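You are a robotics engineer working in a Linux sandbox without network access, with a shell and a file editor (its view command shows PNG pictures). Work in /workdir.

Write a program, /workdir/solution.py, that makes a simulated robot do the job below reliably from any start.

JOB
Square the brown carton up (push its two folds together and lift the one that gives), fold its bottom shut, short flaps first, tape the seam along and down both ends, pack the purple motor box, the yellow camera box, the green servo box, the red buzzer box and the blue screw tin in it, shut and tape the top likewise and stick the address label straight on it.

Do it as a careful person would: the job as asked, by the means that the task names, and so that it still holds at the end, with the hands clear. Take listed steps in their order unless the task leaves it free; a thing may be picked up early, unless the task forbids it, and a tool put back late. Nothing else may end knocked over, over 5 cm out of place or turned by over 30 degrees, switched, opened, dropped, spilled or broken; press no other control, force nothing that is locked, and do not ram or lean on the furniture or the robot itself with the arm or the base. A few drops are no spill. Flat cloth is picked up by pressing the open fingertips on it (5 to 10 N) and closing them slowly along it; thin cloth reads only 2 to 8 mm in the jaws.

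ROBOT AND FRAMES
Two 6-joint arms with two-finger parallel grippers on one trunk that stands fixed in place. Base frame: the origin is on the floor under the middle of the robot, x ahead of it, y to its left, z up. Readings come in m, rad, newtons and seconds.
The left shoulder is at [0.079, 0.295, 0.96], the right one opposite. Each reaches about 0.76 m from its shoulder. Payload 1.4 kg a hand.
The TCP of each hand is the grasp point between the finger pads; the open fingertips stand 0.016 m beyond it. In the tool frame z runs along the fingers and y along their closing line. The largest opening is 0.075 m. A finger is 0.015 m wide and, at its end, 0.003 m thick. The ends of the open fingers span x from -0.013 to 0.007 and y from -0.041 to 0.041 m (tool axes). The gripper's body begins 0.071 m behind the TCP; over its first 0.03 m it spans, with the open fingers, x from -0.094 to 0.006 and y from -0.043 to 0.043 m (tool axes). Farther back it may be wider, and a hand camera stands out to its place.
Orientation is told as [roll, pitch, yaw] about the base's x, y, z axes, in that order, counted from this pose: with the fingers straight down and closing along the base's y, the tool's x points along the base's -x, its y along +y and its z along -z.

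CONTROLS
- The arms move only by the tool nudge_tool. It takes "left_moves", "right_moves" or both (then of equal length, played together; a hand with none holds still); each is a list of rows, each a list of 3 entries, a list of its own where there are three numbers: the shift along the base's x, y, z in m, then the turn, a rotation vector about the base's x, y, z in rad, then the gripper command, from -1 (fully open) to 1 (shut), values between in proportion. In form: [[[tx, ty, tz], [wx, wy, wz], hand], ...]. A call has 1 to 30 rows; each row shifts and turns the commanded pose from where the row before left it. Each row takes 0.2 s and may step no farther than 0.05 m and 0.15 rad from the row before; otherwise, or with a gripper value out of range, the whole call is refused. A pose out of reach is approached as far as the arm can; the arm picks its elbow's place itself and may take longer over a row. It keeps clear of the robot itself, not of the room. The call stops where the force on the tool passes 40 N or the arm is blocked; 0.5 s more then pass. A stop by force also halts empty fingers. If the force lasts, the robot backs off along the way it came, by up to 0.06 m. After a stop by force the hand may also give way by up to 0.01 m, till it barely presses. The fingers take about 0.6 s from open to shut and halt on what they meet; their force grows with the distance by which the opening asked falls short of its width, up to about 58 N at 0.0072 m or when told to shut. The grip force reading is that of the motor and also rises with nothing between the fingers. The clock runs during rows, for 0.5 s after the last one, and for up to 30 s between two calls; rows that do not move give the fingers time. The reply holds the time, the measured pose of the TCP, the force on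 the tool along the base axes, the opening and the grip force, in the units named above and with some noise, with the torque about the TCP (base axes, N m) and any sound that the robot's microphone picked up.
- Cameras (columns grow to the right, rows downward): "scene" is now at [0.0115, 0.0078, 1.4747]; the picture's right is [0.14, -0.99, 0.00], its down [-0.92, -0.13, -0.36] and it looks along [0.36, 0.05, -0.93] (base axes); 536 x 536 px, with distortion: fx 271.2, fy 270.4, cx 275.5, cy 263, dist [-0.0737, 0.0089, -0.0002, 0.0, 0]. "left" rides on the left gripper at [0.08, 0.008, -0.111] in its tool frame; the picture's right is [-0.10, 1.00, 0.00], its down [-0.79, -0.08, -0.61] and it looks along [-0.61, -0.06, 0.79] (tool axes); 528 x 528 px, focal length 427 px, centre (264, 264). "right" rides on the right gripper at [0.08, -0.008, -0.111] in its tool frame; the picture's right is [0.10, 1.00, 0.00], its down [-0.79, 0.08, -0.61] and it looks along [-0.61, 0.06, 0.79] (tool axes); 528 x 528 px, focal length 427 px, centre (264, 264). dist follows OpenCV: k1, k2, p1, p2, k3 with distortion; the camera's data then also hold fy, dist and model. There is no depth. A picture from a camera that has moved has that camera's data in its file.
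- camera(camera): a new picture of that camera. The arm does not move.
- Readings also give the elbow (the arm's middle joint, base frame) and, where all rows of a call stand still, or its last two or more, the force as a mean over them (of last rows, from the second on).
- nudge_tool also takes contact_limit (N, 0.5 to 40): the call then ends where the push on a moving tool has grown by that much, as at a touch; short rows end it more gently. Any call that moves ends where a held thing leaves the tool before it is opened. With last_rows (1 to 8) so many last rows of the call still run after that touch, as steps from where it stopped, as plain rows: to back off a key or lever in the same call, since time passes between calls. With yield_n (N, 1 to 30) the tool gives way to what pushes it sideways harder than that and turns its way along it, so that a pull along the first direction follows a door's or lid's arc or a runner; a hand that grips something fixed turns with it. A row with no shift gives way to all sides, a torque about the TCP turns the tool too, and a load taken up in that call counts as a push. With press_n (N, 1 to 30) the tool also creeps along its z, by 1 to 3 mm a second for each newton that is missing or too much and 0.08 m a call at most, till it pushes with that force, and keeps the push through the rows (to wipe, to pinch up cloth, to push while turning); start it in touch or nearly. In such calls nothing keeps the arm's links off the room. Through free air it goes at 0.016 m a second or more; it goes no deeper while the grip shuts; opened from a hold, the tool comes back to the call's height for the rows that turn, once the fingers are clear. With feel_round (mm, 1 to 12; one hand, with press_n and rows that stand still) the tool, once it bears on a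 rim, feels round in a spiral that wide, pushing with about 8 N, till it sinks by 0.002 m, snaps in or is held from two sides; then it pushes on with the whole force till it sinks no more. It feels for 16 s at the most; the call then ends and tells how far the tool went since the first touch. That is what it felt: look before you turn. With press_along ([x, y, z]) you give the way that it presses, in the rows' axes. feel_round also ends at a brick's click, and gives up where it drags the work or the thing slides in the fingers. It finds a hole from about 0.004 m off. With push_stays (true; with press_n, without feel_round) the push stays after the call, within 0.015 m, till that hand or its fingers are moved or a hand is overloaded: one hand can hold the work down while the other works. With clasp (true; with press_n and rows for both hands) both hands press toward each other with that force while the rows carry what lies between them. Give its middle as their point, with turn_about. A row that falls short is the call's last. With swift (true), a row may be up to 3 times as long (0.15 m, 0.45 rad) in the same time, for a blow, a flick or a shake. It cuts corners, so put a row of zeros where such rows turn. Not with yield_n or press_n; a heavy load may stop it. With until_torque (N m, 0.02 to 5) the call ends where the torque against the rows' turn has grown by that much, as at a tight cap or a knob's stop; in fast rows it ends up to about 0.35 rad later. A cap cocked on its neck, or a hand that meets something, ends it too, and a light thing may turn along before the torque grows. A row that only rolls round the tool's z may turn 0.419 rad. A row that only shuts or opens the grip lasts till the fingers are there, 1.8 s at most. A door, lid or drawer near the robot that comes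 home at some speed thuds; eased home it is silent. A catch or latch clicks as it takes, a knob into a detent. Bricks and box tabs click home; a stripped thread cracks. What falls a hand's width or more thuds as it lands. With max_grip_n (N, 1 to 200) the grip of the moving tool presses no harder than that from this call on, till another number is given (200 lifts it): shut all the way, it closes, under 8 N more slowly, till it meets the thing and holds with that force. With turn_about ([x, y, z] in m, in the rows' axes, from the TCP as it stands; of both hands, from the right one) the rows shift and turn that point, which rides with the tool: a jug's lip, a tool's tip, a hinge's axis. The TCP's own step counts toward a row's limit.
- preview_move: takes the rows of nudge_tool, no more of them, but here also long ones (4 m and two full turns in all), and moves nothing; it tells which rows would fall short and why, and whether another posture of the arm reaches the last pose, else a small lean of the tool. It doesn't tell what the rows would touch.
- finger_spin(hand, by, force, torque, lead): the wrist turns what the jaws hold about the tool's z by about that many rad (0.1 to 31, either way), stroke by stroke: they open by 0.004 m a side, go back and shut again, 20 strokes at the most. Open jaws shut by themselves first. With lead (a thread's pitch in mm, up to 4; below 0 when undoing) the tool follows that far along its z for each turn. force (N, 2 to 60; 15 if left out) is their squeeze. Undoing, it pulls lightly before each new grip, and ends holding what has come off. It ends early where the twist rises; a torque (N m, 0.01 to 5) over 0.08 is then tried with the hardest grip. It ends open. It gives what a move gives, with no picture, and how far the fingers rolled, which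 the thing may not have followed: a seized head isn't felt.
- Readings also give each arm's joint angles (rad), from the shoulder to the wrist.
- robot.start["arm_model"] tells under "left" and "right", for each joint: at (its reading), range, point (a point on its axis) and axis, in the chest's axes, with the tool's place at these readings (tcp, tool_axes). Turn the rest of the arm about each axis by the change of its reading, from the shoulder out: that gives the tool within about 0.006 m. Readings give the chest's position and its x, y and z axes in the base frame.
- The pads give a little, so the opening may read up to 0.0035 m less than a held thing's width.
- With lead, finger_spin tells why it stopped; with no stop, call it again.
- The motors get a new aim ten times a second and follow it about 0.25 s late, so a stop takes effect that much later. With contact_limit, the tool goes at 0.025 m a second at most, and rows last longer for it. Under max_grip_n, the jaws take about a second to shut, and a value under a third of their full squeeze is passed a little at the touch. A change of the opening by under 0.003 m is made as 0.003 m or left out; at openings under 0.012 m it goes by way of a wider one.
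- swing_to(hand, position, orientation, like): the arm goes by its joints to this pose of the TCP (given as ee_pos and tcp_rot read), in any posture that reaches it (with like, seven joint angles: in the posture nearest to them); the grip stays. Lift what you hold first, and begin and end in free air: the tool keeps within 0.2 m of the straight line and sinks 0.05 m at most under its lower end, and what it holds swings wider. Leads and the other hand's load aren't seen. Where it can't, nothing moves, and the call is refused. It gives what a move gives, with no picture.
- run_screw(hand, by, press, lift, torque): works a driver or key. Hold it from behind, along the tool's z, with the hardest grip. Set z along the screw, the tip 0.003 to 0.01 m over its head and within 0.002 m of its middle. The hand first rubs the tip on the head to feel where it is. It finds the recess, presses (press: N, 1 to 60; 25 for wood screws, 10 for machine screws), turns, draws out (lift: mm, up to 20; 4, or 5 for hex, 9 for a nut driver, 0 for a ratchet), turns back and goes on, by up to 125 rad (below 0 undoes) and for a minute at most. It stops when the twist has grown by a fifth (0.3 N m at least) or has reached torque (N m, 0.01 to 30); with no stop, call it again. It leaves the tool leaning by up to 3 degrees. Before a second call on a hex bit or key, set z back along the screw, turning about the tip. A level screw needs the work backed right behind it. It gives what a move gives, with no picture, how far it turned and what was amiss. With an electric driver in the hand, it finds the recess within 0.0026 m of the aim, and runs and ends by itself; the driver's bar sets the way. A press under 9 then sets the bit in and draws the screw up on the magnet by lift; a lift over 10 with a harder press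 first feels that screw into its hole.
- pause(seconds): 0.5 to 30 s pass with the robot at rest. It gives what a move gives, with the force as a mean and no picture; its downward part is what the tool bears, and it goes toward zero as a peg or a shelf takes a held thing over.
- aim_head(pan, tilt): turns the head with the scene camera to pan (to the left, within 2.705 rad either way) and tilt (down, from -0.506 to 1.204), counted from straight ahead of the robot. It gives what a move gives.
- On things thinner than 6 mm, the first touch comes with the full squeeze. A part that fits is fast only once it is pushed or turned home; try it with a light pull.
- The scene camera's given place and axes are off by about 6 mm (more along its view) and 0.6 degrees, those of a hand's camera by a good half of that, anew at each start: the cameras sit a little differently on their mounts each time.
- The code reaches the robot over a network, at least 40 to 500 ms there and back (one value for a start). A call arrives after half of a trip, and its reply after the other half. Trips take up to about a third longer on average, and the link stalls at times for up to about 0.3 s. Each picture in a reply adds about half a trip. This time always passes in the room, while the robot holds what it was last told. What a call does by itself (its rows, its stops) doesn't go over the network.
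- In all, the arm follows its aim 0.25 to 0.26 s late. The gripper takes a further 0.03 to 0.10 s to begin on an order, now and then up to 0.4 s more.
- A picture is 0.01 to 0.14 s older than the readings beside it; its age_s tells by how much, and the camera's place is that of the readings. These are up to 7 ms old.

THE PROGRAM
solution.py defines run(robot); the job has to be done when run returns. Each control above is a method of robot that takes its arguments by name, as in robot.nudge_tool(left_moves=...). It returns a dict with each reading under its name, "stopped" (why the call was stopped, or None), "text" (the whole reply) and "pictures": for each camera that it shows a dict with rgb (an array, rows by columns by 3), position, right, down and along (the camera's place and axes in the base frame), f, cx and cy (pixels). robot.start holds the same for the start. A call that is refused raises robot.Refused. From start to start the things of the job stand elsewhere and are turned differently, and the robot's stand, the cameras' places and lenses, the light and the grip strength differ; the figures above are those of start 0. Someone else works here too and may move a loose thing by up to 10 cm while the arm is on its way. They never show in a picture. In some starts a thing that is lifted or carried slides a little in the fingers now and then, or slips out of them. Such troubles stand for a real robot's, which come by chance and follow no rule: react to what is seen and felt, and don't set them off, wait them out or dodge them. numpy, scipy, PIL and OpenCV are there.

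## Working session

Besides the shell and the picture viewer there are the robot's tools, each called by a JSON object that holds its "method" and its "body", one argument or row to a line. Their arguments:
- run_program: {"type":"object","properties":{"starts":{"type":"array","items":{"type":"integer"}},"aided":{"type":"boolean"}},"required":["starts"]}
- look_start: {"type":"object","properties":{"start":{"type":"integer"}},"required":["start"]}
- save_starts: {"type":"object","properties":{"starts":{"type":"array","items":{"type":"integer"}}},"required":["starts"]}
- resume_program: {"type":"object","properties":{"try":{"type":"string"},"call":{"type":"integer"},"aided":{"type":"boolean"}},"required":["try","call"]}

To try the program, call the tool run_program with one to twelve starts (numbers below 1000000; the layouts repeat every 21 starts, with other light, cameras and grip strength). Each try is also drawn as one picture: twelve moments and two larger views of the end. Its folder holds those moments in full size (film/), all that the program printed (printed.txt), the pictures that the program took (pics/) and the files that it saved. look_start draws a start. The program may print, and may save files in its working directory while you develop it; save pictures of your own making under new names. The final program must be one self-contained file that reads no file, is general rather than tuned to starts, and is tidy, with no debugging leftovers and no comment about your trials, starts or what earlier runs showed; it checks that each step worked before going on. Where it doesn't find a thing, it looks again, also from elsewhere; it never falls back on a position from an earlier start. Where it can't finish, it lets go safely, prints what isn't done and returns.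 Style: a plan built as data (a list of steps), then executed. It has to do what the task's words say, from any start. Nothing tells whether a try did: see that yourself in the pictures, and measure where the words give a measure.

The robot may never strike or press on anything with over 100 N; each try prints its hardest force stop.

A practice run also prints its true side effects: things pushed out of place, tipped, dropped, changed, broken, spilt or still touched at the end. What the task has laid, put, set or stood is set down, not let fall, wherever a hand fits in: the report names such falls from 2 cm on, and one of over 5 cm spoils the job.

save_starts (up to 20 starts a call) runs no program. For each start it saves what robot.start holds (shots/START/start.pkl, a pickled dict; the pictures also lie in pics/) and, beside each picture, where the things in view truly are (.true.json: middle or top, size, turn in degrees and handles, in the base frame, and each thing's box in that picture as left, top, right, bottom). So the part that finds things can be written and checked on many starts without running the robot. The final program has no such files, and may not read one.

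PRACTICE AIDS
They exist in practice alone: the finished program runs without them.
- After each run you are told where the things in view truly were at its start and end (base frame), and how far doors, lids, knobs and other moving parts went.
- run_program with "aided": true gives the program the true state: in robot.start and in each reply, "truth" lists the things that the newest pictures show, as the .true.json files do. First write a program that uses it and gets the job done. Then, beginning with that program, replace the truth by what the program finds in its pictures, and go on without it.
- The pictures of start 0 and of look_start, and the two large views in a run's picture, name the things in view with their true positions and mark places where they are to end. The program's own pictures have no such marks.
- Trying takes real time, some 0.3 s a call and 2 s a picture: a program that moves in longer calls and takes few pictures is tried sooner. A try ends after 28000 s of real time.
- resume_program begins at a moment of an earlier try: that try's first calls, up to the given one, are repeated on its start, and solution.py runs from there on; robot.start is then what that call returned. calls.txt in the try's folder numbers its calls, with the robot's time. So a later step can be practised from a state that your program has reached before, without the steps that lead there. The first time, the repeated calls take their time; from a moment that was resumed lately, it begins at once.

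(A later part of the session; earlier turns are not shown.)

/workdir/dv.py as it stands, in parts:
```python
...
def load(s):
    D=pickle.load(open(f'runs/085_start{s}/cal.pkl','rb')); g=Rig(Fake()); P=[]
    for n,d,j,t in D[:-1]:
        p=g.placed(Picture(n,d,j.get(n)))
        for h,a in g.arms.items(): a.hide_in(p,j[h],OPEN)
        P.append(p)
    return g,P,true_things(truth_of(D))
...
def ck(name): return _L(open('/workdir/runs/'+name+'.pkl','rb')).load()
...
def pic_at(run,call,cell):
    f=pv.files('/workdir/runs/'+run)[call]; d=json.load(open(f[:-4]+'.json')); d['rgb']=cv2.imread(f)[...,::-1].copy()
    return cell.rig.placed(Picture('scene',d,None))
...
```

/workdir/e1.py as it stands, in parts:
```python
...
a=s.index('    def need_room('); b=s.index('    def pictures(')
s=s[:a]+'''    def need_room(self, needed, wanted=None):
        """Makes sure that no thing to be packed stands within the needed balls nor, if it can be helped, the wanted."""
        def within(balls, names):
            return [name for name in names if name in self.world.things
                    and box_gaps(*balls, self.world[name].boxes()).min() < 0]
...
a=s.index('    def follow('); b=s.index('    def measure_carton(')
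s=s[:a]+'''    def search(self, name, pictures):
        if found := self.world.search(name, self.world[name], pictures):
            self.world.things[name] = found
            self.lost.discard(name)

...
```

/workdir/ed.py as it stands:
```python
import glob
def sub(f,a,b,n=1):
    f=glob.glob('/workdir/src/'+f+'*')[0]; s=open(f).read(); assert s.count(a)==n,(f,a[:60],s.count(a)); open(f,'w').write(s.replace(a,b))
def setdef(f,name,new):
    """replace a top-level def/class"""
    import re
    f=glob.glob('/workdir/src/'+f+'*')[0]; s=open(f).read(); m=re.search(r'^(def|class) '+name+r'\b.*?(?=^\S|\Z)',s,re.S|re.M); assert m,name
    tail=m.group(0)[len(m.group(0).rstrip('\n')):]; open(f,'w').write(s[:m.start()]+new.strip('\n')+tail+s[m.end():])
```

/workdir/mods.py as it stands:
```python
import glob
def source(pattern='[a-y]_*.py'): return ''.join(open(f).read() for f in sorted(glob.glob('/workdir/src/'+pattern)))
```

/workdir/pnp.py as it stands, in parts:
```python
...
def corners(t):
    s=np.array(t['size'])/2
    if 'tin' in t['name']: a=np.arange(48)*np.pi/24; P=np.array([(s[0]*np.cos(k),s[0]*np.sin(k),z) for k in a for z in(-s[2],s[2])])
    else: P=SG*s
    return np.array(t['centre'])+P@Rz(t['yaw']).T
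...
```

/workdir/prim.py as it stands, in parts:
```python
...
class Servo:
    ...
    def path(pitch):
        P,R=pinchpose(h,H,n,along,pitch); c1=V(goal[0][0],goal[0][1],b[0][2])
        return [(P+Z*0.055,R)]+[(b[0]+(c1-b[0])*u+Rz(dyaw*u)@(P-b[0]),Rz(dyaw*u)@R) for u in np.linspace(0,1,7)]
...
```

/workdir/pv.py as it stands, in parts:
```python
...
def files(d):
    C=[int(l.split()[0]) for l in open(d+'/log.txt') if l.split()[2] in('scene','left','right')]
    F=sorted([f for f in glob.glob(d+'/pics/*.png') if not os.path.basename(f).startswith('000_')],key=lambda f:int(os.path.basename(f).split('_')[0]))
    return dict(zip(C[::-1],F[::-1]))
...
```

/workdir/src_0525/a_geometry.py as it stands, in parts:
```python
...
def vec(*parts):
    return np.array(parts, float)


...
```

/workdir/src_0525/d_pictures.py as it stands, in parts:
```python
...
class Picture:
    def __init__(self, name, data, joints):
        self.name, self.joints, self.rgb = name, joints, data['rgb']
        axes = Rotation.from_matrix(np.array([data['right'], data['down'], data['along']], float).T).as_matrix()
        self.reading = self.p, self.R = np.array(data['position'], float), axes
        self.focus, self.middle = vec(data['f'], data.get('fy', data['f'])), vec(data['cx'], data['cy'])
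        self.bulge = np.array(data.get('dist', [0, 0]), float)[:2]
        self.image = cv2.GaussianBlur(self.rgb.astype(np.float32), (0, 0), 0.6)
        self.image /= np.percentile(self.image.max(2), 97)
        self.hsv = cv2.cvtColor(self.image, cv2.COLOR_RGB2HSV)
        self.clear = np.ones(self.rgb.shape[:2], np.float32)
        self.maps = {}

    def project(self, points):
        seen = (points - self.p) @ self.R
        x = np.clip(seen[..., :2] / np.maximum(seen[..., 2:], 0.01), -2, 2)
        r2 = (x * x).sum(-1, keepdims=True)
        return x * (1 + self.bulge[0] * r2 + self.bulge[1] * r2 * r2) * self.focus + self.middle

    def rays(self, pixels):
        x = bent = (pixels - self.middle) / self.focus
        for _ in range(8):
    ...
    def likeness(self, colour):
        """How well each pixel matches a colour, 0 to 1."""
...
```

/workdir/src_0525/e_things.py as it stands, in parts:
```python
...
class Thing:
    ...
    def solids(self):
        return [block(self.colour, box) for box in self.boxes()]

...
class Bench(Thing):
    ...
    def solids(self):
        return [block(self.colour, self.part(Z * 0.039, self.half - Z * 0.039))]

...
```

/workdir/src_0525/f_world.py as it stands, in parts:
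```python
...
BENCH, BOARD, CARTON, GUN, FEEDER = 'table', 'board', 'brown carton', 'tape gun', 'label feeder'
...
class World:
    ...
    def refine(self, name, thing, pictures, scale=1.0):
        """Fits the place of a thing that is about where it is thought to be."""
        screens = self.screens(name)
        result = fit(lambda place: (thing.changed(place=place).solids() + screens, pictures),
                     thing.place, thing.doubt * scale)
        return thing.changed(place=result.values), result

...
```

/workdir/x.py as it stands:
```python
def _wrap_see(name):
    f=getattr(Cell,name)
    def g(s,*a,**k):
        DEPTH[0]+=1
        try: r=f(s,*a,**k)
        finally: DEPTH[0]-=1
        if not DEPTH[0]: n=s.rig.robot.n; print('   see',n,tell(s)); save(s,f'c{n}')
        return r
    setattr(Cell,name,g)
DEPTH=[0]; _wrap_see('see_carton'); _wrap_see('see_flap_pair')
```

View /workdir/v/a.png

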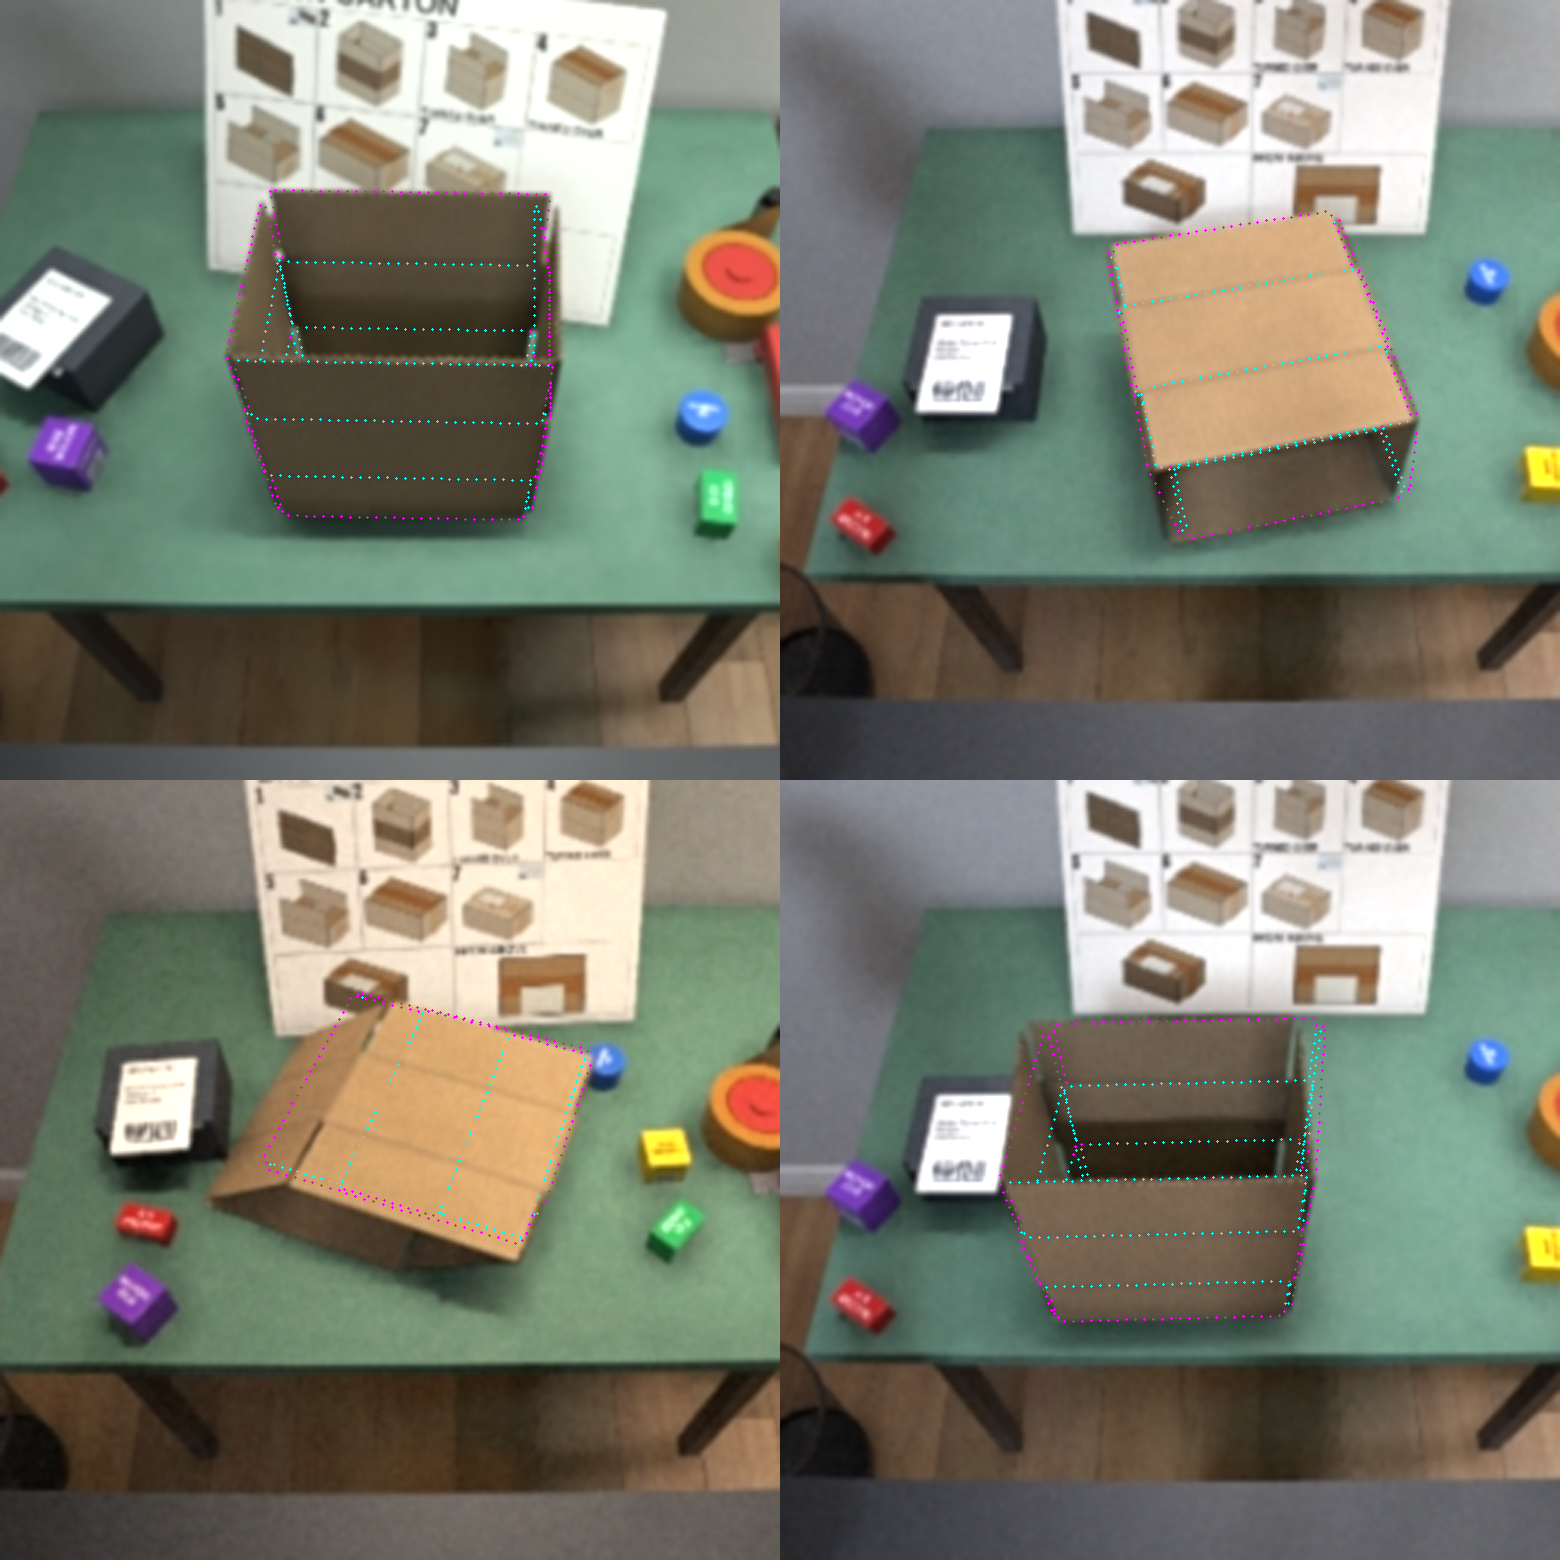

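```bash
cd /workdir; cat src/e_things.py; ls runs/096_start23/pics | head -8; ls shots | wc -l
```

```text
# ---------------------------------------------------------------------------------------------------------------------
# The things on the table
# ---------------------------------------------------------------------------------------------------------------------

TIN, RED, YELLOW = 'blue screw tin', 'red buzzer box', 'yellow camera box'
GREEN, PURPLE = 'green servo box', 'purple motor box'
SIZES = {TIN: vec(0.043, 0.043, 0.032), RED: vec(0.052, 0.028, 0.026), YELLOW: vec(0.042, 0.042, 0.036),
         GREEN: vec(0.050, 0.030, 0.034), PURPLE: vec(0.045, 0.045, 0.048)}
LABEL = vec(0.114, 0.076, 0.0004)

# The tape gun in its own frame: x to the nose, y to its back, z along the roller.
ROLLER, ROLL = vec(0.143, -0.052, 0), vec(0.036, 0.0085, 0)
GUN_BALLS = np.array([(x, -0.017, 0, 0.019) for x in (-0.14, -0.11, -0.08, -0.05)]
                     + [(*(ROLL + 0.03 * heading(a)), 0.034) for a in range(0, 360, 60)]
                     + [(x, y, z, 0.014) for x, y in ((0.144, -0.053), (0.134, -0.035), (0.11, -0.04))
                        for z in (-0.016, 0.016)])

# The carton in its own frame: x along the seams, z along the walls' height.
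LENGTH, WIDTH, FLAP, CARD = 0.22, 0.15, 0.076, 0.003
HALF = vec(0.1135, 0.078, 0.0475)                       # outside, with the flaps shut
LONG_HINGE, SHORT_HINGE = 0.045, 0.042


class Thing:
    """Something that stands at a place (x, y, yaw), with its middle at some height over the table. It shows from
    above as a patch of its colour and area around its mark; turns are the yaws worth trying on such a patch."""

    height, mark, turns = 0.0, np.zeros(3), (0, 90)
    doubt = vec(0.008, 0.008, 8)

    def __init__(self, place=(0, 0, 0)):
        self.place = np.array(place, float)

    def changed(self, **changes):
        other = copy.deepcopy(self)
        other.__dict__.update(changes)
        return other

    def pose(self):
        return vec(*self.place[:2], TABLE + self.height), yawed(self.place[2])

    def part(self, centre, half):
        p, R = self.pose()
        return Box(p + R @ centre, R, np.array(half))

    def yaws(self, long_side):
        return long_side + np.array(self.turns)

    def solids(self):
        return [block(self.colour, box) for box in self.boxes()]

    def balls(self, radius=0.012):
        """Centres and radii of balls spread over the thing."""
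        centres = [box.centre + grid(*(np.linspace(-h, h, 1 + int(h / 0.012)) * (h >= 0.012) for h in box.half)).T
                   @ box.axes.T for box in self.boxes()]
        return np.concatenate(centres), np.full(sum(map(len, centres)), radius)

    def surroundings(self, radius):
        """Balls over the ground under and around the thing."""
        centres, radii = self.balls(radius)
        return level(centres, TABLE + 0.02), radii

    def credit(self, picture):
        """How well details other than the outline agree with a picture, up to about 1."""
        return 1.0


class Bench(Thing):
    colour, area, height, mark, doubt = 'table', 0.45, -0.04, Z * 0.04, vec(0.015, 0.015, 1)
    half = vec(0.313, 0.45, 0.04)

    def yaws(self, long_side):
        return [0]

    def boxes(self):
        return [self.part(np.zeros(3), self.half)]

    def solids(self):
        return [block(self.colour, self.part(Z * 0.039, self.half - Z * 0.039))]

    def neighbour(self):
        """The space of the things on the next bench."""
        return self.part(vec(0.2, -self.half[1] - 0.3, 0.03), (0.3, 0.24, 0.06))

    def room(self, points):
        """How far points are inside the top's edges."""
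        p, R = self.pose()
        return (self.half - np.abs((points - p) @ R))[..., :2].min(-1)


class Board(Thing):
    """The sheet of instructions that leans at the back; its place is the middle of its lower edge."""

    colour, area, mark, doubt = 'white', 0.09, vec(0.07, 0, 0.13), vec(0.02, 0.02, 5)
    width, length, lean = 0.42, 0.302, 28.6

    def yaws(self, long_side):
        return [-8, 8]

    def boxes(self):
        p, R = self.pose()
        R = R @ about(Y, self.lean)
        return [Box(p + R @ vec(0.002, 0, self.length / 2), R, vec(0.002, self.width / 2, self.length / 2)),
                self.part(vec(0.12, 0, 0.06), vec(0.06, self.width / 2, 0.06))]

    def solids(self):
        return [block('white', self.boxes()[0])]


class Item(Thing):
    turns = (0, 45, 90)

    def __init__(self, name):
        super().__init__()
        self.size, self.round, self.colour = SIZES[name], name == TIN, name.split()[0]
        self.height, self.mark, self.area = self.size[2] / 2, Z * self.size[2] / 4, 1.3 * self.size[0] * self.size[1]

    def boxes(self):
        return [self.part(np.zeros(3), self.size / 2)]

    def solids(self):
        return [drum(self.colour, *self.pose(), self.size[0] / 2, self.size[2])] if self.round else super().solids()


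class Feeder(Thing):
    """The label feeder. Its place is that of the label, with x towards the label's free end."""

    colour, area, height, loaded = 'white', LABEL[0] * LABEL[1], 0.0752, True

    def yaws(self, long_side):
        return [180 + wrap(long_side, 180)]

    def boxes(self):
        body = self.part(vec(-0.026, 0, -0.038), vec(0.061, 0.062, 0.0375))
        return [body] + [self.part(np.zeros(3), LABEL / 2)] * self.loaded

    def solids(self):
        return [block(colour, box) for colour, box in zip((None, 'white'), self.boxes())]


class Label(Thing):
    """The label on the shut carton."""

    colour, height = 'white', 2 * HALF[2] + 0.001

    def boxes(self):
        return [self.part(np.zeros(3), LABEL / 2)]


class Gun(Thing):
    colour, area, height, mark, turns = 'tape', 0.008, 0.029, ROLL + Z * 0.01, range(0, 360, 24)

    def boxes(self):
        return [self.part(ROLL, (0.05, 0.05, 0.029)), self.part(vec(-0.08, -0.018, -0.007), (0.074, 0.012, 0.022)),
                self.part(vec(0.12, -0.04, 0), (0.036, 0.024, 0.029))]

    def solids(self):
        return gun_solids(*self.pose())


def gun_solids(p, R):
    return [drum('tape', p + R @ (ROLL + Z * 0.001), R, 0.054, 0.0485),
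            drum('red', p + R @ (ROLL + Z * 0.0253), R, 0.037, 0.002),
            block('red', Box(p + R @ vec(-0.0884, -0.018, 0.0005), R, vec(0.0645, 0.0095, 0.015))),
            drum('dark', p + R @ ROLLER, R, 0.0115, 0.0525)]


class Carton(Thing):
    """The carton. While it lies on a long wall, its place is that wall's middle. skew is the angle at the fold that
    gives (90 when square). flaps holds the angles (0 straight on, 90 shut) of the flaps at -z and at +z, each in the
    order of the walls at -y, +x, +y and -x. When it stands, +z is the upper end."""

    colour, doubt = 'card', vec(0.008, 0.008, 3)

    def __init__(self):
        super().__init__()
        self.lying, self.skew, self.flaps = True, 2.0, np.zeros((2, 4))

    @property
    def height(self):
        return 0.004 if self.lying else 0.048 if self.flaps[0, 0] > 80 else LONG_HINGE + FLAP

    @property
    def mark(self):
        return vec(-cos(self.skew), 0, sin(self.skew)) * WIDTH / 2 * self.lying

    @property
    def area(self):
        return 0.09 if self.lying else 0.06

    def yaws(self, long_side):
        return long_side + vec(0, 180) if self.skew < 10 else self.place[2] + np.arange(-80, 81, 20)

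    def pose(self):
        p, R = super().pose()
        return (p + R @ self.mark, R @ about(X, 90)) if self.lying else (p, R)

    def credit(self, picture):
        """The flat carton shows which way round it lies by the dark slots between its upper flaps."""
        if self.skew > 10:
            return 1.0
        p, R = Thing.pose(self)
        x, y = np.meshgrid(np.linspace(-0.009, 0.009, 13), np.outer((-1, 1), np.linspace(0.055, 0.11, 8)))
        shade = sample(picture.image, picture.project(p + np.stack([x + LENGTH / 2 - WIDTH, y, 0 * x + 0.006], -1) @ R.T))
        return 0.7 + np.median(1 - shade[..., 0].min(1) / shade[..., 0].max(1))

    def side(self, direction):
        """Index, upper hinge and outward normal of the wall that faces most nearly in a direction."""
        walls = self.boxes()[::3]
        i = int(np.argmax([wall.axes[:, 2] @ direction for wall in walls]))
        return i, walls[i].centre + Z * walls[i].half[0], walls[i].axes[:, 2]

    def tape_shares(self, picture):
        """How much of the upper seam, and of its run down the near wall, is more vivid than the card beside it."""
        middle, along = self.pose()[0], self.side(-X)[2]
        seam = middle + HALF[2] * Z + times(np.linspace(-0.1, 0.1, 11), along)
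        leg = middle + HALF[0] * along + times(np.linspace(0.016, 0.04, 4), Z)
        lanes = times(vec(0, 0.05, -0.05), np.cross(Z, along))
        vivid = [sample(picture.hsv, picture.project(points[:, None] + lanes))[..., 1] for points in (seam, leg)]
        return [np.mean(lane[:, 0] - lane[:, 1:].max(1) > 0.1) for lane in vivid]

    def with_flap(self, side, angle):
        other = self.changed()
        other.flaps[1, side] = angle
        return other

    def boxes(self):
        """Each wall, followed by its two flaps."""
        (p, R), across = self.pose(), heading(180 - self.skew) * WIDTH
        folds = [(X * LENGTH * a + across * b) / 2 for a, b in ((-1, -1), (1, -1), (1, 1), (-1, 1), (-1, -1))]
        plates = []
        for i, (a, b) in enumerate(zip(folds, folds[1:])):
            along, hinge = unit(b - a), SHORT_HINGE if i % 2 else LONG_HINGE
            out, half = vec(along[1], -along[0], 0), norm(b - a) / 2
            middle = (a + b) / 2 + out * (CARD / 2 + 0.0005 * (i % 2))
            plates.append(Box(p + R @ middle, R @ np.array([Z, along, out]).T, vec(hinge, half, CARD / 2)))
            for end, angle in zip((-Z, Z), self.flaps[:, i]):
                up = end * cos(angle) - out * sin(angle)
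                plates.append(Box(p + R @ (middle + end * hinge + up * FLAP / 2),
                                  R @ np.array([up, along, end * sin(angle) + out * cos(angle)]).T,
                                  vec(FLAP / 2, half - 0.0035, CARD / 2)))
        return plates

000_left.json
000_left.png
000_right.json
000_right.png
000_scene.json
000_scene.png
003_scene.json
003_scene.png
21
```

{"method": "save_starts", "body": {
  "starts": [23,29,54,46,21,25,33,40]
}}

```text
shots/23: start.pkl, pics/000_scene.true.json, pics/000_right.true.json, pics/000_left.true.json
shots/29: start.pkl, pics/000_scene.true.json, pics/000_right.true.json, pics/000_left.true.json
shots/54: start.pkl, pics/000_scene.true.json, pics/000_right.true.json, pics/000_left.true.json
shots/46: start.pkl, pics/000_scene.true.json, pics/000_right.true.json, pics/000_left.true.json
shots/21: start.pkl, pics/000_scene.true.json, pics/000_right.true.json, pics/000_left.true.json
shots/25: start.pkl, pics/000_scene.true.json, pics/000_right.true.json, pics/000_left.true.json
shots/33: start.pkl, pics/000_scene.true.json, pics/000_right.true.json, pics/000_left.true.json
shots/40: start.pkl, pics/000_scene.true.json, pics/000_right.true.json, pics/000_left.true.json
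```

{"method": "save_starts", "body": {
  "starts": [1000,1001,1002,1003,1004,1005,1006,1007,1008,1009,1010,1011,1012,1013,1014,1015,1016,1017,1018,1019]
}}

```text
shots/1000: start.pkl, pics/000_scene.true.json, pics/000_right.true.json, pics/000_left.true.json
shots/1001: start.pkl, pics/000_scene.true.json, pics/000_right.true.json, pics/000_left.true.json
shots/1002: start.pkl, pics/000_scene.true.json, pics/000_right.true.json, pics/000_left.true.json
shots/1003: start.pkl, pics/000_scene.true.json, pics/000_right.true.json, pics/000_left.true.json
shots/1004: start.pkl, pics/000_scene.true.json, pics/000_right.true.json, pics/000_left.true.json
shots/1005: start.pkl, pics/000_scene.true.json, pics/000_right.true.json, pics/000_left.true.json
shots/1006: start.pkl, pics/000_scene.true.json, pics/000_right.true.json, pics/000_left.true.json
shots/1007: start.pkl, pics/000_scene.true.json, pics/000_right.true.json, pics/000_left.true.json
shots/1008: start.pkl, pics/000_scene.true.json, pics/000_right.true.json, pics/000_left.true.json
shots/1009: start.pkl, pics/000_scene.true.json, pics/000_right.true.json, pics/000_left.true.json
shots/1010: start.pkl, pics/000_scene.true.json, pics/000_right.true.json, pics/000_left.true.json
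shots/1011: start.pkl, pics/000_scene.true.json, pics/000_right.true.json, pics/000_left.true.json
shots/1012: start.pkl, pics/000_scene.true.json, pics/000_right.true.json, pics/000_left.true.json
shots/1013: start.pkl, pics/000_scene.true.json, pics/000_right.true.json, pics/000_left.true.json
shots/1014: start.pkl, pics/000_scene.true.json, pics/000_right.true.json, pics/000_left.true.json
shots/1015: start.pkl, pics/000_scene.true.json, pics/000_right.true.json, pics/000_left.true.json
shots/1016: start.pkl, pics/000_scene.true.json, pics/000_right.true.json, pics/000_left.true.json
shots/1017: start.pkl, pics/000_scene.true.json, pics/000_right.true.json, pics/000_left.true.json
shots/1018: start.pkl, pics/000_scene.true.json, pics/000_right.true.json, pics/000_left.true.json
shots/1019: start.pkl, pics/000_scene.true.json, pics/000_right.true.json, pics/000_left.true.json
```

```bash
cd /workdir; cat > t51.py <<'E'
from dv import *
import glob
def hsv(c): return cv2.cvtColor(np.float32([[c]]),cv2.COLOR_RGB2HSV)[0,0]
for d in sorted(glob.glob('shots/*'),key=lambda d:int(d[6:])):
    S=pickle.load(open(d+'/start.pkl','rb')); out=d[6:].rjust(4)
    for n in ('scene','left','right'):
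        p=Picture(n,S['pictures'][n],None); m=p.likeness('table')>0.5; t=np.median(p.image[m],0) if m.any() else np.ones(3)
        out+=f' | {m.mean():.2f} t{t[0]/t[1]:.2f},{t[2]/t[1]:.2f},{t[1]:.2f}'
        if n=='scene':
            m=p.likeness('white')>0.5; w=np.median(p.image[m],0); c=np.median(p.image[p.likeness('card')>0.5],0)
            out+=f' w{w[0]/w[1]:.2f},{w[2]/w[1]:.2f} max{np.percentile(p.rgb.max(2),97):.0f}'
    print(out)
E
python t51.py
```

```text
   0 | 0.07 t0.81,0.75,0.58 w1.09,0.89 max230 | 0.28 t0.79,0.77,0.53 | 0.28 t0.85,0.75,0.60
   1 | 0.09 t0.84,0.76,0.54 w1.12,0.89 max175 | 0.11 t0.84,0.74,0.77 | 0.17 t0.82,0.77,0.63
   2 | 0.05 t0.80,0.80,0.53 w1.06,0.93 max184 | 0.15 t0.81,0.79,0.68 | 0.21 t0.79,0.79,0.57
   3 | 0.05 t0.87,0.77,0.46 w1.14,0.89 max225 | 0.09 t0.90,0.74,0.88 | 0.19 t0.89,0.74,0.55
   4 | 0.05 t0.84,0.74,0.54 w1.11,0.87 max174 | 0.21 t0.79,0.78,0.56 | 0.16 t0.81,0.77,0.64
   5 | 0.09 t0.82,0.74,0.63 w1.09,0.88 max225 | 0.10 t0.83,0.79,0.90 | 0.15 t0.83,0.78,0.78
   6 | 0.07 t0.83,0.79,0.56 w1.11,0.93 max230 | 0.38 t0.78,0.80,0.54 | 0.21 t0.84,0.79,0.70
   7 | 0.07 t0.79,0.78,0.60 w1.05,0.91 max164 | 0.11 t0.76,0.79,0.68 | 0.18 t0.81,0.79,0.70
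   8 | 0.05 t0.84,0.77,0.63 w1.12,0.91 max208 | 0.29 t0.81,0.78,0.49 | 0.21 t0.81,0.82,0.73
   9 | 0.06 t0.81,0.75,0.61 w1.09,0.88 max173 | 0.13 t0.75,0.81,0.67 | 0.22 t0.80,0.76,0.64
  10 | 0.04 t0.85,0.73,0.48 w1.09,0.87 max197 | 0.30 t0.82,0.75,0.48 | 0.27 t0.78,0.79,0.49
  11 | 0.03 t0.79,0.78,0.57 w1.05,0.91 max171 | 0.21 t0.76,0.81,0.57 | 0.19 t0.74,0.80,0.71
  12 | 0.08 t0.75,0.82,0.55 w1.02,0.97 max219 | 0.17 t0.77,0.83,0.78 | 0.32 t0.74,0.83,0.65
  13 | 0.09 t0.79,0.80,0.53 w1.04,0.94 max204 | 0.34 t0.79,0.80,0.46 | 0.21 t0.81,0.80,0.67
  14 | 0.06 t0.80,0.80,0.47 w1.05,0.92 max211 | 0.29 t0.78,0.80,0.48 | 0.27 t0.80,0.79,0.60
  15 | 0.05 t0.83,0.76,0.48 w1.09,0.89 max214 | 0.28 t0.80,0.79,0.48 | 0.21 t0.76,0.79,0.69
  16 | 0.07 t0.81,0.78,0.53 w1.08,0.90 max212 | 0.28 t0.82,0.80,0.49 | 0.21 t0.81,0.78,0.67
  17 | 0.04 t0.80,0.79,0.57 w1.08,0.92 max158 | 0.09 t0.87,0.74,0.88 | 0.19 t0.82,0.76,0.62
  18 | 0.05 t0.84,0.79,0.51 w1.12,0.91 max185 | 0.12 t0.82,0.78,0.93 | 0.26 t0.82,0.80,0.57
  19 | 0.07 t0.78,0.84,0.49 w1.03,0.99 max198 | 0.36 t0.80,0.83,0.41 | 0.16 t0.80,0.82,0.53
  20 | 0.06 t0.79,0.79,0.63 w1.06,0.93 max181 | 0.10 t0.79,0.78,0.83 | 0.18 t0.80,0.81,0.69
  21 | 0.06 t0.79,0.81,0.47 w1.04,0.95 max185 | 0.27 t0.78,0.82,0.42 | 0.33 t0.76,0.80,0.56
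  23 | 0.09 t0.74,0.84,0.60 w0.98,0.97 max218 | 0.14 t0.76,0.88,0.70 | 0.23 t0.80,0.83,0.70
  25 | 0.07 t0.77,0.85,0.54 w1.04,0.99 max205 | 0.21 t0.74,0.88,0.56 | 0.20 t0.82,0.86,0.76
  29 | 0.05 t0.75,0.89,0.49 w1.02,1.03 max187 | 0.28 t0.73,0.89,0.55 | 0.25 t0.76,0.88,0.65
  33 | 0.08 t0.84,0.78,0.56 w1.13,0.92 max234 | 0.35 t0.75,0.84,0.57 | 0.22 t0.81,0.85,0.70
  40 | 0.04 t0.83,0.81,0.50 w1.09,0.92 max227 | 0.31 t0.81,0.81,0.42 | 0.17 t0.80,0.84,0.57
  46 | 0.08 t0.80,0.79,0.58 w1.08,0.92 max202 | 0.12 t0.80,0.79,0.89 | 0.21 t0.77,0.79,0.66
  54 | 0.08 t0.81,0.79,0.58 w1.08,0.91 max206 | 0.17 t0.77,0.83,0.64 | 0.25 t0.79,0.82,0.62
1000 | 0.08 t0.77,0.86,0.62 w1.04,0.97 max238 | 0.26 t0.77,0.85,0.53 | 0.21 t0.79,0.88,0.76
1001 | 0.10 t0.83,0.75,0.51 w1.11,0.89 max185 | 0.30 t0.74,0.81,0.48 | 0.21 t0.80,0.77,0.64
1002 | 0.08 t0.77,0.83,0.55 w1.03,0.98 max208 | 0.29 t0.83,0.80,0.44 | 0.18 t0.77,0.84,0.65
1003 | 0.05 t0.83,0.79,0.56 w1.10,0.90 max244 | 0.35 t0.84,0.77,0.48 | 0.21 t0.86,0.80,0.68
1004 | 0.06 t0.78,0.78,0.65 w1.04,0.90 max202 | 0.23 t0.80,0.76,0.56 | 0.18 t0.82,0.78,0.70
1005 | 0.05 t0.80,0.82,0.50 w1.07,0.95 max173 | 0.32 t0.80,0.83,0.46 | 0.25 t0.83,0.79,0.58
1006 | 0.06 t0.81,0.81,0.49 w1.04,0.95 max198 | 0.36 t0.81,0.79,0.42 | 0.20 t0.82,0.79,0.48
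1007 | 0.07 t0.77,0.79,0.60 w1.02,0.93 max186 | 0.31 t0.78,0.79,0.49 | 0.22 t0.80,0.78,0.67
1008 | 0.07 t0.84,0.78,0.46 w1.07,0.94 max203 | 0.29 t0.82,0.79,0.42 | 0.32 t0.84,0.77,0.50
1009 | 0.06 t0.80,0.77,0.60 w1.08,0.91 max181 | 0.26 t0.79,0.80,0.47 | 0.16 t0.79,0.81,0.70
1010 | 0.09 t0.82,0.76,0.53 w1.07,0.89 max206 | 0.12 t0.84,0.76,0.89 | 0.22 t0.82,0.78,0.68
1011 | 0.07 t0.84,0.77,0.51 w1.11,0.89 max230 | 0.32 t0.82,0.79,0.46 | 0.21 t0.83,0.79,0.64
1012 | 0.05 t0.79,0.81,0.65 w1.06,0.95 max170 | 0.10 t0.80,0.82,0.90 | 0.16 t0.78,0.84,0.71
1013 | 0.08 t0.80,0.83,0.65 w1.06,0.96 max238 | 0.10 t0.82,0.84,0.92 | 0.17 t0.78,0.83,0.87
1014 | 0.05 t0.81,0.76,0.57 w1.09,0.91 max192 | 0.33 t0.78,0.76,0.55 | 0.21 t0.82,0.81,0.73
1015 | 0.07 t0.79,0.80,0.63 w1.05,0.94 max196 | 0.10 t0.85,0.81,0.91 | 0.17 t0.86,0.80,0.72
1016 | 0.05 t0.82,0.76,0.52 w1.07,0.89 max219 | 0.28 t0.83,0.76,0.51 | 0.28 t0.84,0.74,0.58
1017 | 0.10 t0.81,0.77,0.60 w1.09,0.90 max197 | 0.11 t0.83,0.79,0.65 | 0.24 t0.81,0.83,0.64
1018 | 0.07 t0.78,0.81,0.53 w1.05,0.94 max215 | 0.10 t0.82,0.82,0.88 | 0.24 t0.77,0.79,0.67
1019 | 0.06 t0.79,0.81,0.64 w1.03,0.91 max201 | 0.19 t0.82,0.80,0.54 | 0.22 t0.80,0.82,0.70
```

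```bash
cd /workdir; python - <<'E'
from ed import *
sub('d','''        self.image = cv2.GaussianBlur(self.rgb.astype(np.float32), (0, 0), 0.6)
        self.image /= np.percentile(self.image.max(2), 97)
        self.hsv = cv2.cvtColor(self.image, cv2.COLOR_RGB2HSV)
        self.clear = np.ones(self.rgb.shape[:2], np.float32)
        self.maps = {}
''','''        self.clear = np.ones(self.rgb.shape[:2], np.float32)
        self.develop(cv2.GaussianBlur(self.rgb.astype(np.float32), (0, 0), 0.6))
        for _ in range(2):
            table = self.image[(self.likeness('table') > 0.5) & (self.rgb.max(2) < 250)][::5]
            if len(table) > 1000:
                self.develop(self.image * TABLE_TINT / np.median(table / table[:, 1:2], 0))

    def develop(self, image):
        self.image = (image / np.percentile(image.max(2)[::2, ::2], 97)).astype(np.float32)
        self.hsv, self.maps = cv2.cvtColor(self.image, cv2.COLOR_RGB2HSV), {}
''')
sub('d','''}

Solid =''','''}
TABLE_TINT = vec(0.81, 1, 0.78)                         # every picture's colour cast is set right by the table's green

Solid =''')
E
cat > t52.py <<'E'
"""colour statistics of the card at the checkpoints"""
from dv import *
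import glob
rows=[]
for run in sorted(glob.glob('runs/09[3-6]_*')):
    run=run[5:]; F=pv.files('runs/'+run); cs=sorted(int(os.path.basename(f)[1:-4]) for f in glob.glob(f'runs/{run}/c*.pkl')); M=[]; H=[]
    for c in cs[::max(1,len(cs)//10)]:
        try: cell,n,T=ck(f'{run}/c{c}')
        except Exception as e: continue
        k=max(k for k in F if k<=n and F[k].endswith('scene.png')); p=pic_at(run,k,cell)
        th,r=cell.world.refine(CARTON,cell.carton,[p]); M.append(f"{c}{'L' if th.lying else ''}:{r.match:.2f}")
        area=np.zeros_like(p.clear)
        for so in th.solids(): cv2.fillConvexPoly(area,cv2.convexHull(p.project(so.corners.reshape(-1,3)).round().astype(np.int32)),1)
        if th.flaps[0,0]<1 and r.match>0.4: H.append(p.hsv[(area>0)&(cv2.erode(area,np.ones((5,5)))>0)&(cv2.erode(area,np.ones((13,13)))==0)])
    s=''
    if H:
        H=np.vstack(H)
        for lo,hi in((0,.25),(.25,.45),(.45,2)):
            h=H[(H[:,2]>lo)&(H[:,2]<=hi)]
            if len(h)>50: a=np.percentile(h,(5,95),axis=0); s+=f' | {len(h)/len(H):.2f} h{a[0,0]:.0f}-{a[1,0]:.0f} s{a[0,1]:.2f}-{a[1,1]:.2f} v{a[0,2]:.2f}'
    print(run,' '.join(M)); print('     ',s,flush=True)
E
python t52.py
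```

```text
093_start13 49L:0.78 79L:0.77 100L:0.78 120L:0.78 140L:0.78 162L:0.77 190L:0.78 213L:0.77 245L:0.74 274L:0.75 328L:0.73
       | 1.00 h30-32 s0.47-0.51 v0.75
093_start14 48L:0.73 75L:0.71 106L:0.55 124L:0.55 141L:0.57 148L:0.57
       | 0.02 h28-34 s0.46-0.65 v0.15 | 0.18 h30-33 s0.39-0.54 v0.29 | 0.81 h29-32 s0.46-0.52 v0.56
093_start16 46L:0.73 64L:0.73 98L:0.54 110L:0.58 136L:0.52
       | 0.05 h29-39 s0.40-0.64 v0.18 | 0.22 h30-34 s0.40-0.55 v0.26 | 0.73 h30-32 s0.45-0.51 v0.70
093_start9 47L:0.72 79L:0.63 97L:0.64 116L:0.69 145L:0.49
       | 0.01 h30-37 s0.57-0.69 v0.22 | 0.17 h28-36 s0.37-0.54 v0.31 | 0.82 h29-33 s0.43-0.51 v0.48
094_start11 51L:0.72 107L:0.54 129:0.48 179:0.68 210:0.66 299:0.73 393:0.73 423:0.48 464:0.73 506:0.73 540:0.74 567:0.74 599:0.68 700:0.70
       | 0.02 h26-40 s0.41-0.84 v0.09 | 0.33 h26-33 s0.41-0.52 v0.28 | 0.64 h28-33 s0.44-0.54 v0.47
094_start13 46L:0.78 140L:0.73 185L:0.72 245L:0.66 299:0.52 360:0.64 425:0.64 538:0.61 593:0.68 656:0.69 703:0.69
       | 0.03 h20-40 s0.42-0.92 v0.03 | 0.26 h28-33 s0.41-0.52 v0.30 | 0.71 h29-32 s0.44-0.51 v0.47
094_start14 45L:0.76 106L:0.54 139L:0.57 193:0.58 229:0.58 274:0.65 303:0.63 405:0.69 429:0.64 477:0.64 519:0.61 561:0.62 590:0.67 691:0.67
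       | 0.04 h22-42 s0.45-0.93 v0.03 | 0.43 h28-33 s0.40-0.51 v0.30 | 0.53 h28-32 s0.45-0.52 v0.46
094_start4 42L:0.70 64L:0.70 94L:0.36 110L:0.36 120L:0.33 125L:0.36 136L:0.36 155L:0.31 171L:0.29 176L:0.30
       | 1.00 h30-31 s0.45-0.51 v0.80
095_start21 48L:0.75 67L:0.75 86L:0.73 102L:0.73 131L:0.54 141L:0.56 173L:0.55 189L:0.61 215L:0.47
       | 0.13 h30-34 s0.38-0.55 v0.29 | 0.86 h29-31 s0.42-0.51 v0.48
095_start25 43L:0.69 74L:0.76 128L:0.77 179L:0.76 253L:0.76 327L:0.77 379L:0.49 393L:0.50 407L:0.50 421L:0.50 435L:0.47
       | 1.00 h29-32 s0.46-0.51 v0.77
095_start33 45L:0.78 61L:0.78 105L:0.58 127L:0.67 151L:0.57 167L:0.57 180L:0.64 212L:0.64 226L:0.64 236L:0.60
       | 0.00 h30-34 s0.41-0.70 v0.20 | 0.18 h30-33 s0.39-0.55 v0.28 | 0.82 h30-33 s0.42-0.50 v0.50
095_start40 46L:0.76 138L:0.58 187:0.55 248:0.56 297:0.62 410:0.61 451:0.68 517:0.67 581:0.68 616:0.66 634:0.67
       | 0.05 h26-38 s0.44-0.76 v0.07 | 0.38 h28-35 s0.41-0.54 v0.26 | 0.57 h29-33 s0.45-0.51 v0.46
096_start23 45L:0.74 61L:0.75 90L:0.50 122L:0.51 141L:0.61 168L:0.45 179:0.57 190:0.44
       | 0.07 h31-42 s0.40-0.61 v0.16 | 0.34 h30-34 s0.42-0.49 v0.26 | 0.59 h30-32 s0.45-0.50 v0.55
096_start29 45L:0.72 61L:0.73 90L:0.65 106L:0.66 122L:0.60 149L:0.47
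       | 0.14 h30-36 s0.39-0.50 v0.30 | 0.86 h29-32 s0.42-0.51 v0.50
096_start46 48L:0.68 79L:0.73 140L:0.60 184L:0.53 206:0.53 256:0.66 287:0.68 388:0.71 418:0.67 459:0.73 503:0.75 548:0.75 580:0.70 681:0.67
       | 0.04 h29-43 s0.39-0.74 v0.09 | 0.37 h28-33 s0.39-0.51 v0.29 | 0.59 h29-32 s0.45-0.52 v0.46
096_start54 48L:0.75 92L:0.76 136L:0.77 180L:0.32 212L:0.54
       | 0.01 h26-40 s0.35-0.57 v0.21 | 0.06 h28-35 s0.39-0.55 v0.26 | 0.93 h30-33 s0.46-0.50 v0.70
```

```bash
cd /workdir; ls; wc -l src/*.py; cat build.py; cat ed.py
```

```text
__pycache__
ba.py
build.py
cal0.py
collect.py
dry.py
dv.py
e1.py
e2.py
e3.py
e4.py
e5.py
e6.py
ed.py
kin0.py
last.sh
lay.py
lib.py
mods.py
mont.py
ov.py
pics
plan.py
pnp.py
prim.py
pv.py
runs
see.py
shots
solution.py
src
src_0300
src_0420
src_0500
src_0525
start0
t.py
t1.py
t10.py
t11.py
t12.py
t13.py
t14.py
t15.py
t16.py
t17.py
t18.py
t19.py
t2.py
t20.py
t21.py
t22.py
t23.py
t24.py
t25.py
t26.py
t27.py
t28.py
t29.py
t3.py
t30.py
t31.py
t32.py
t33.py
t34.py
t35.py
t36.py
t37.py
t4.py
t40.py
t41.py
t42.py
t43.py
t44.py
t45.py
t46.py
t47.py
t48.py
t49.py
t5.py
t50.py
t51.py
t52.py
t6.py
t7.py
t8.py
t9.py
tail.py
v
x.py
x0.py
   170 src/a_geometry.py
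   221 src/b_arms.py
   168 src/c_rig.py
   247 src/d_pictures.py
   244 src/e_things.py
   121 src/f_world.py
   324 src/g_cell.py
   279 src/h_opening.py
   248 src/i_folding.py
   213 src/j_packing.py
   332 src/k_taping.py
   106 src/l_label.py
    85 src/y_plan.py
  2758 total
"""build.py final | build.py FIRST LAST [RESUME] ; extra dev code in x.py"""
import sys,mods,os,re
s=mods.source(); a=sys.argv[1:]
if a[0]!='final':
    s+=open('/workdir/tail.py').read()+f"FIRST,LAST,RESUME={a[0]},{a[1]},{a[2] if len(a)>2 else None!r}\n"+open('/workdir/x.py').read()
    if len(a)>2:
        d,n=a[2].split('/'); print([l[:40] for l in open(f'/workdir/runs/{d}/printed.txt') if l.startswith(f'[{n[1:]}]')])
open('/workdir/solution.py','w').write(s); compile(s,'s','exec')
import glob
def sub(f,a,b,n=1):
    f=glob.glob('/workdir/src/'+f+'*')[0]; s=open(f).read(); assert s.count(a)==n,(f,a[:60],s.count(a)); open(f,'w').write(s.replace(a,b))
def setdef(f,name,new):
    """replace a top-level def/class"""
    import re
    f=glob.glob('/workdir/src/'+f+'*')[0]; s=open(f).read(); m=re.search(r'^(def|class) '+name+r'\b.*?(?=^\S|\Z)',s,re.S|re.M); assert m,name
    tail=m.group(0)[len(m.group(0).rstrip('\n')):]; open(f,'w').write(s[:m.start()]+new.strip('\n')+tail+s[m.end():])
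```

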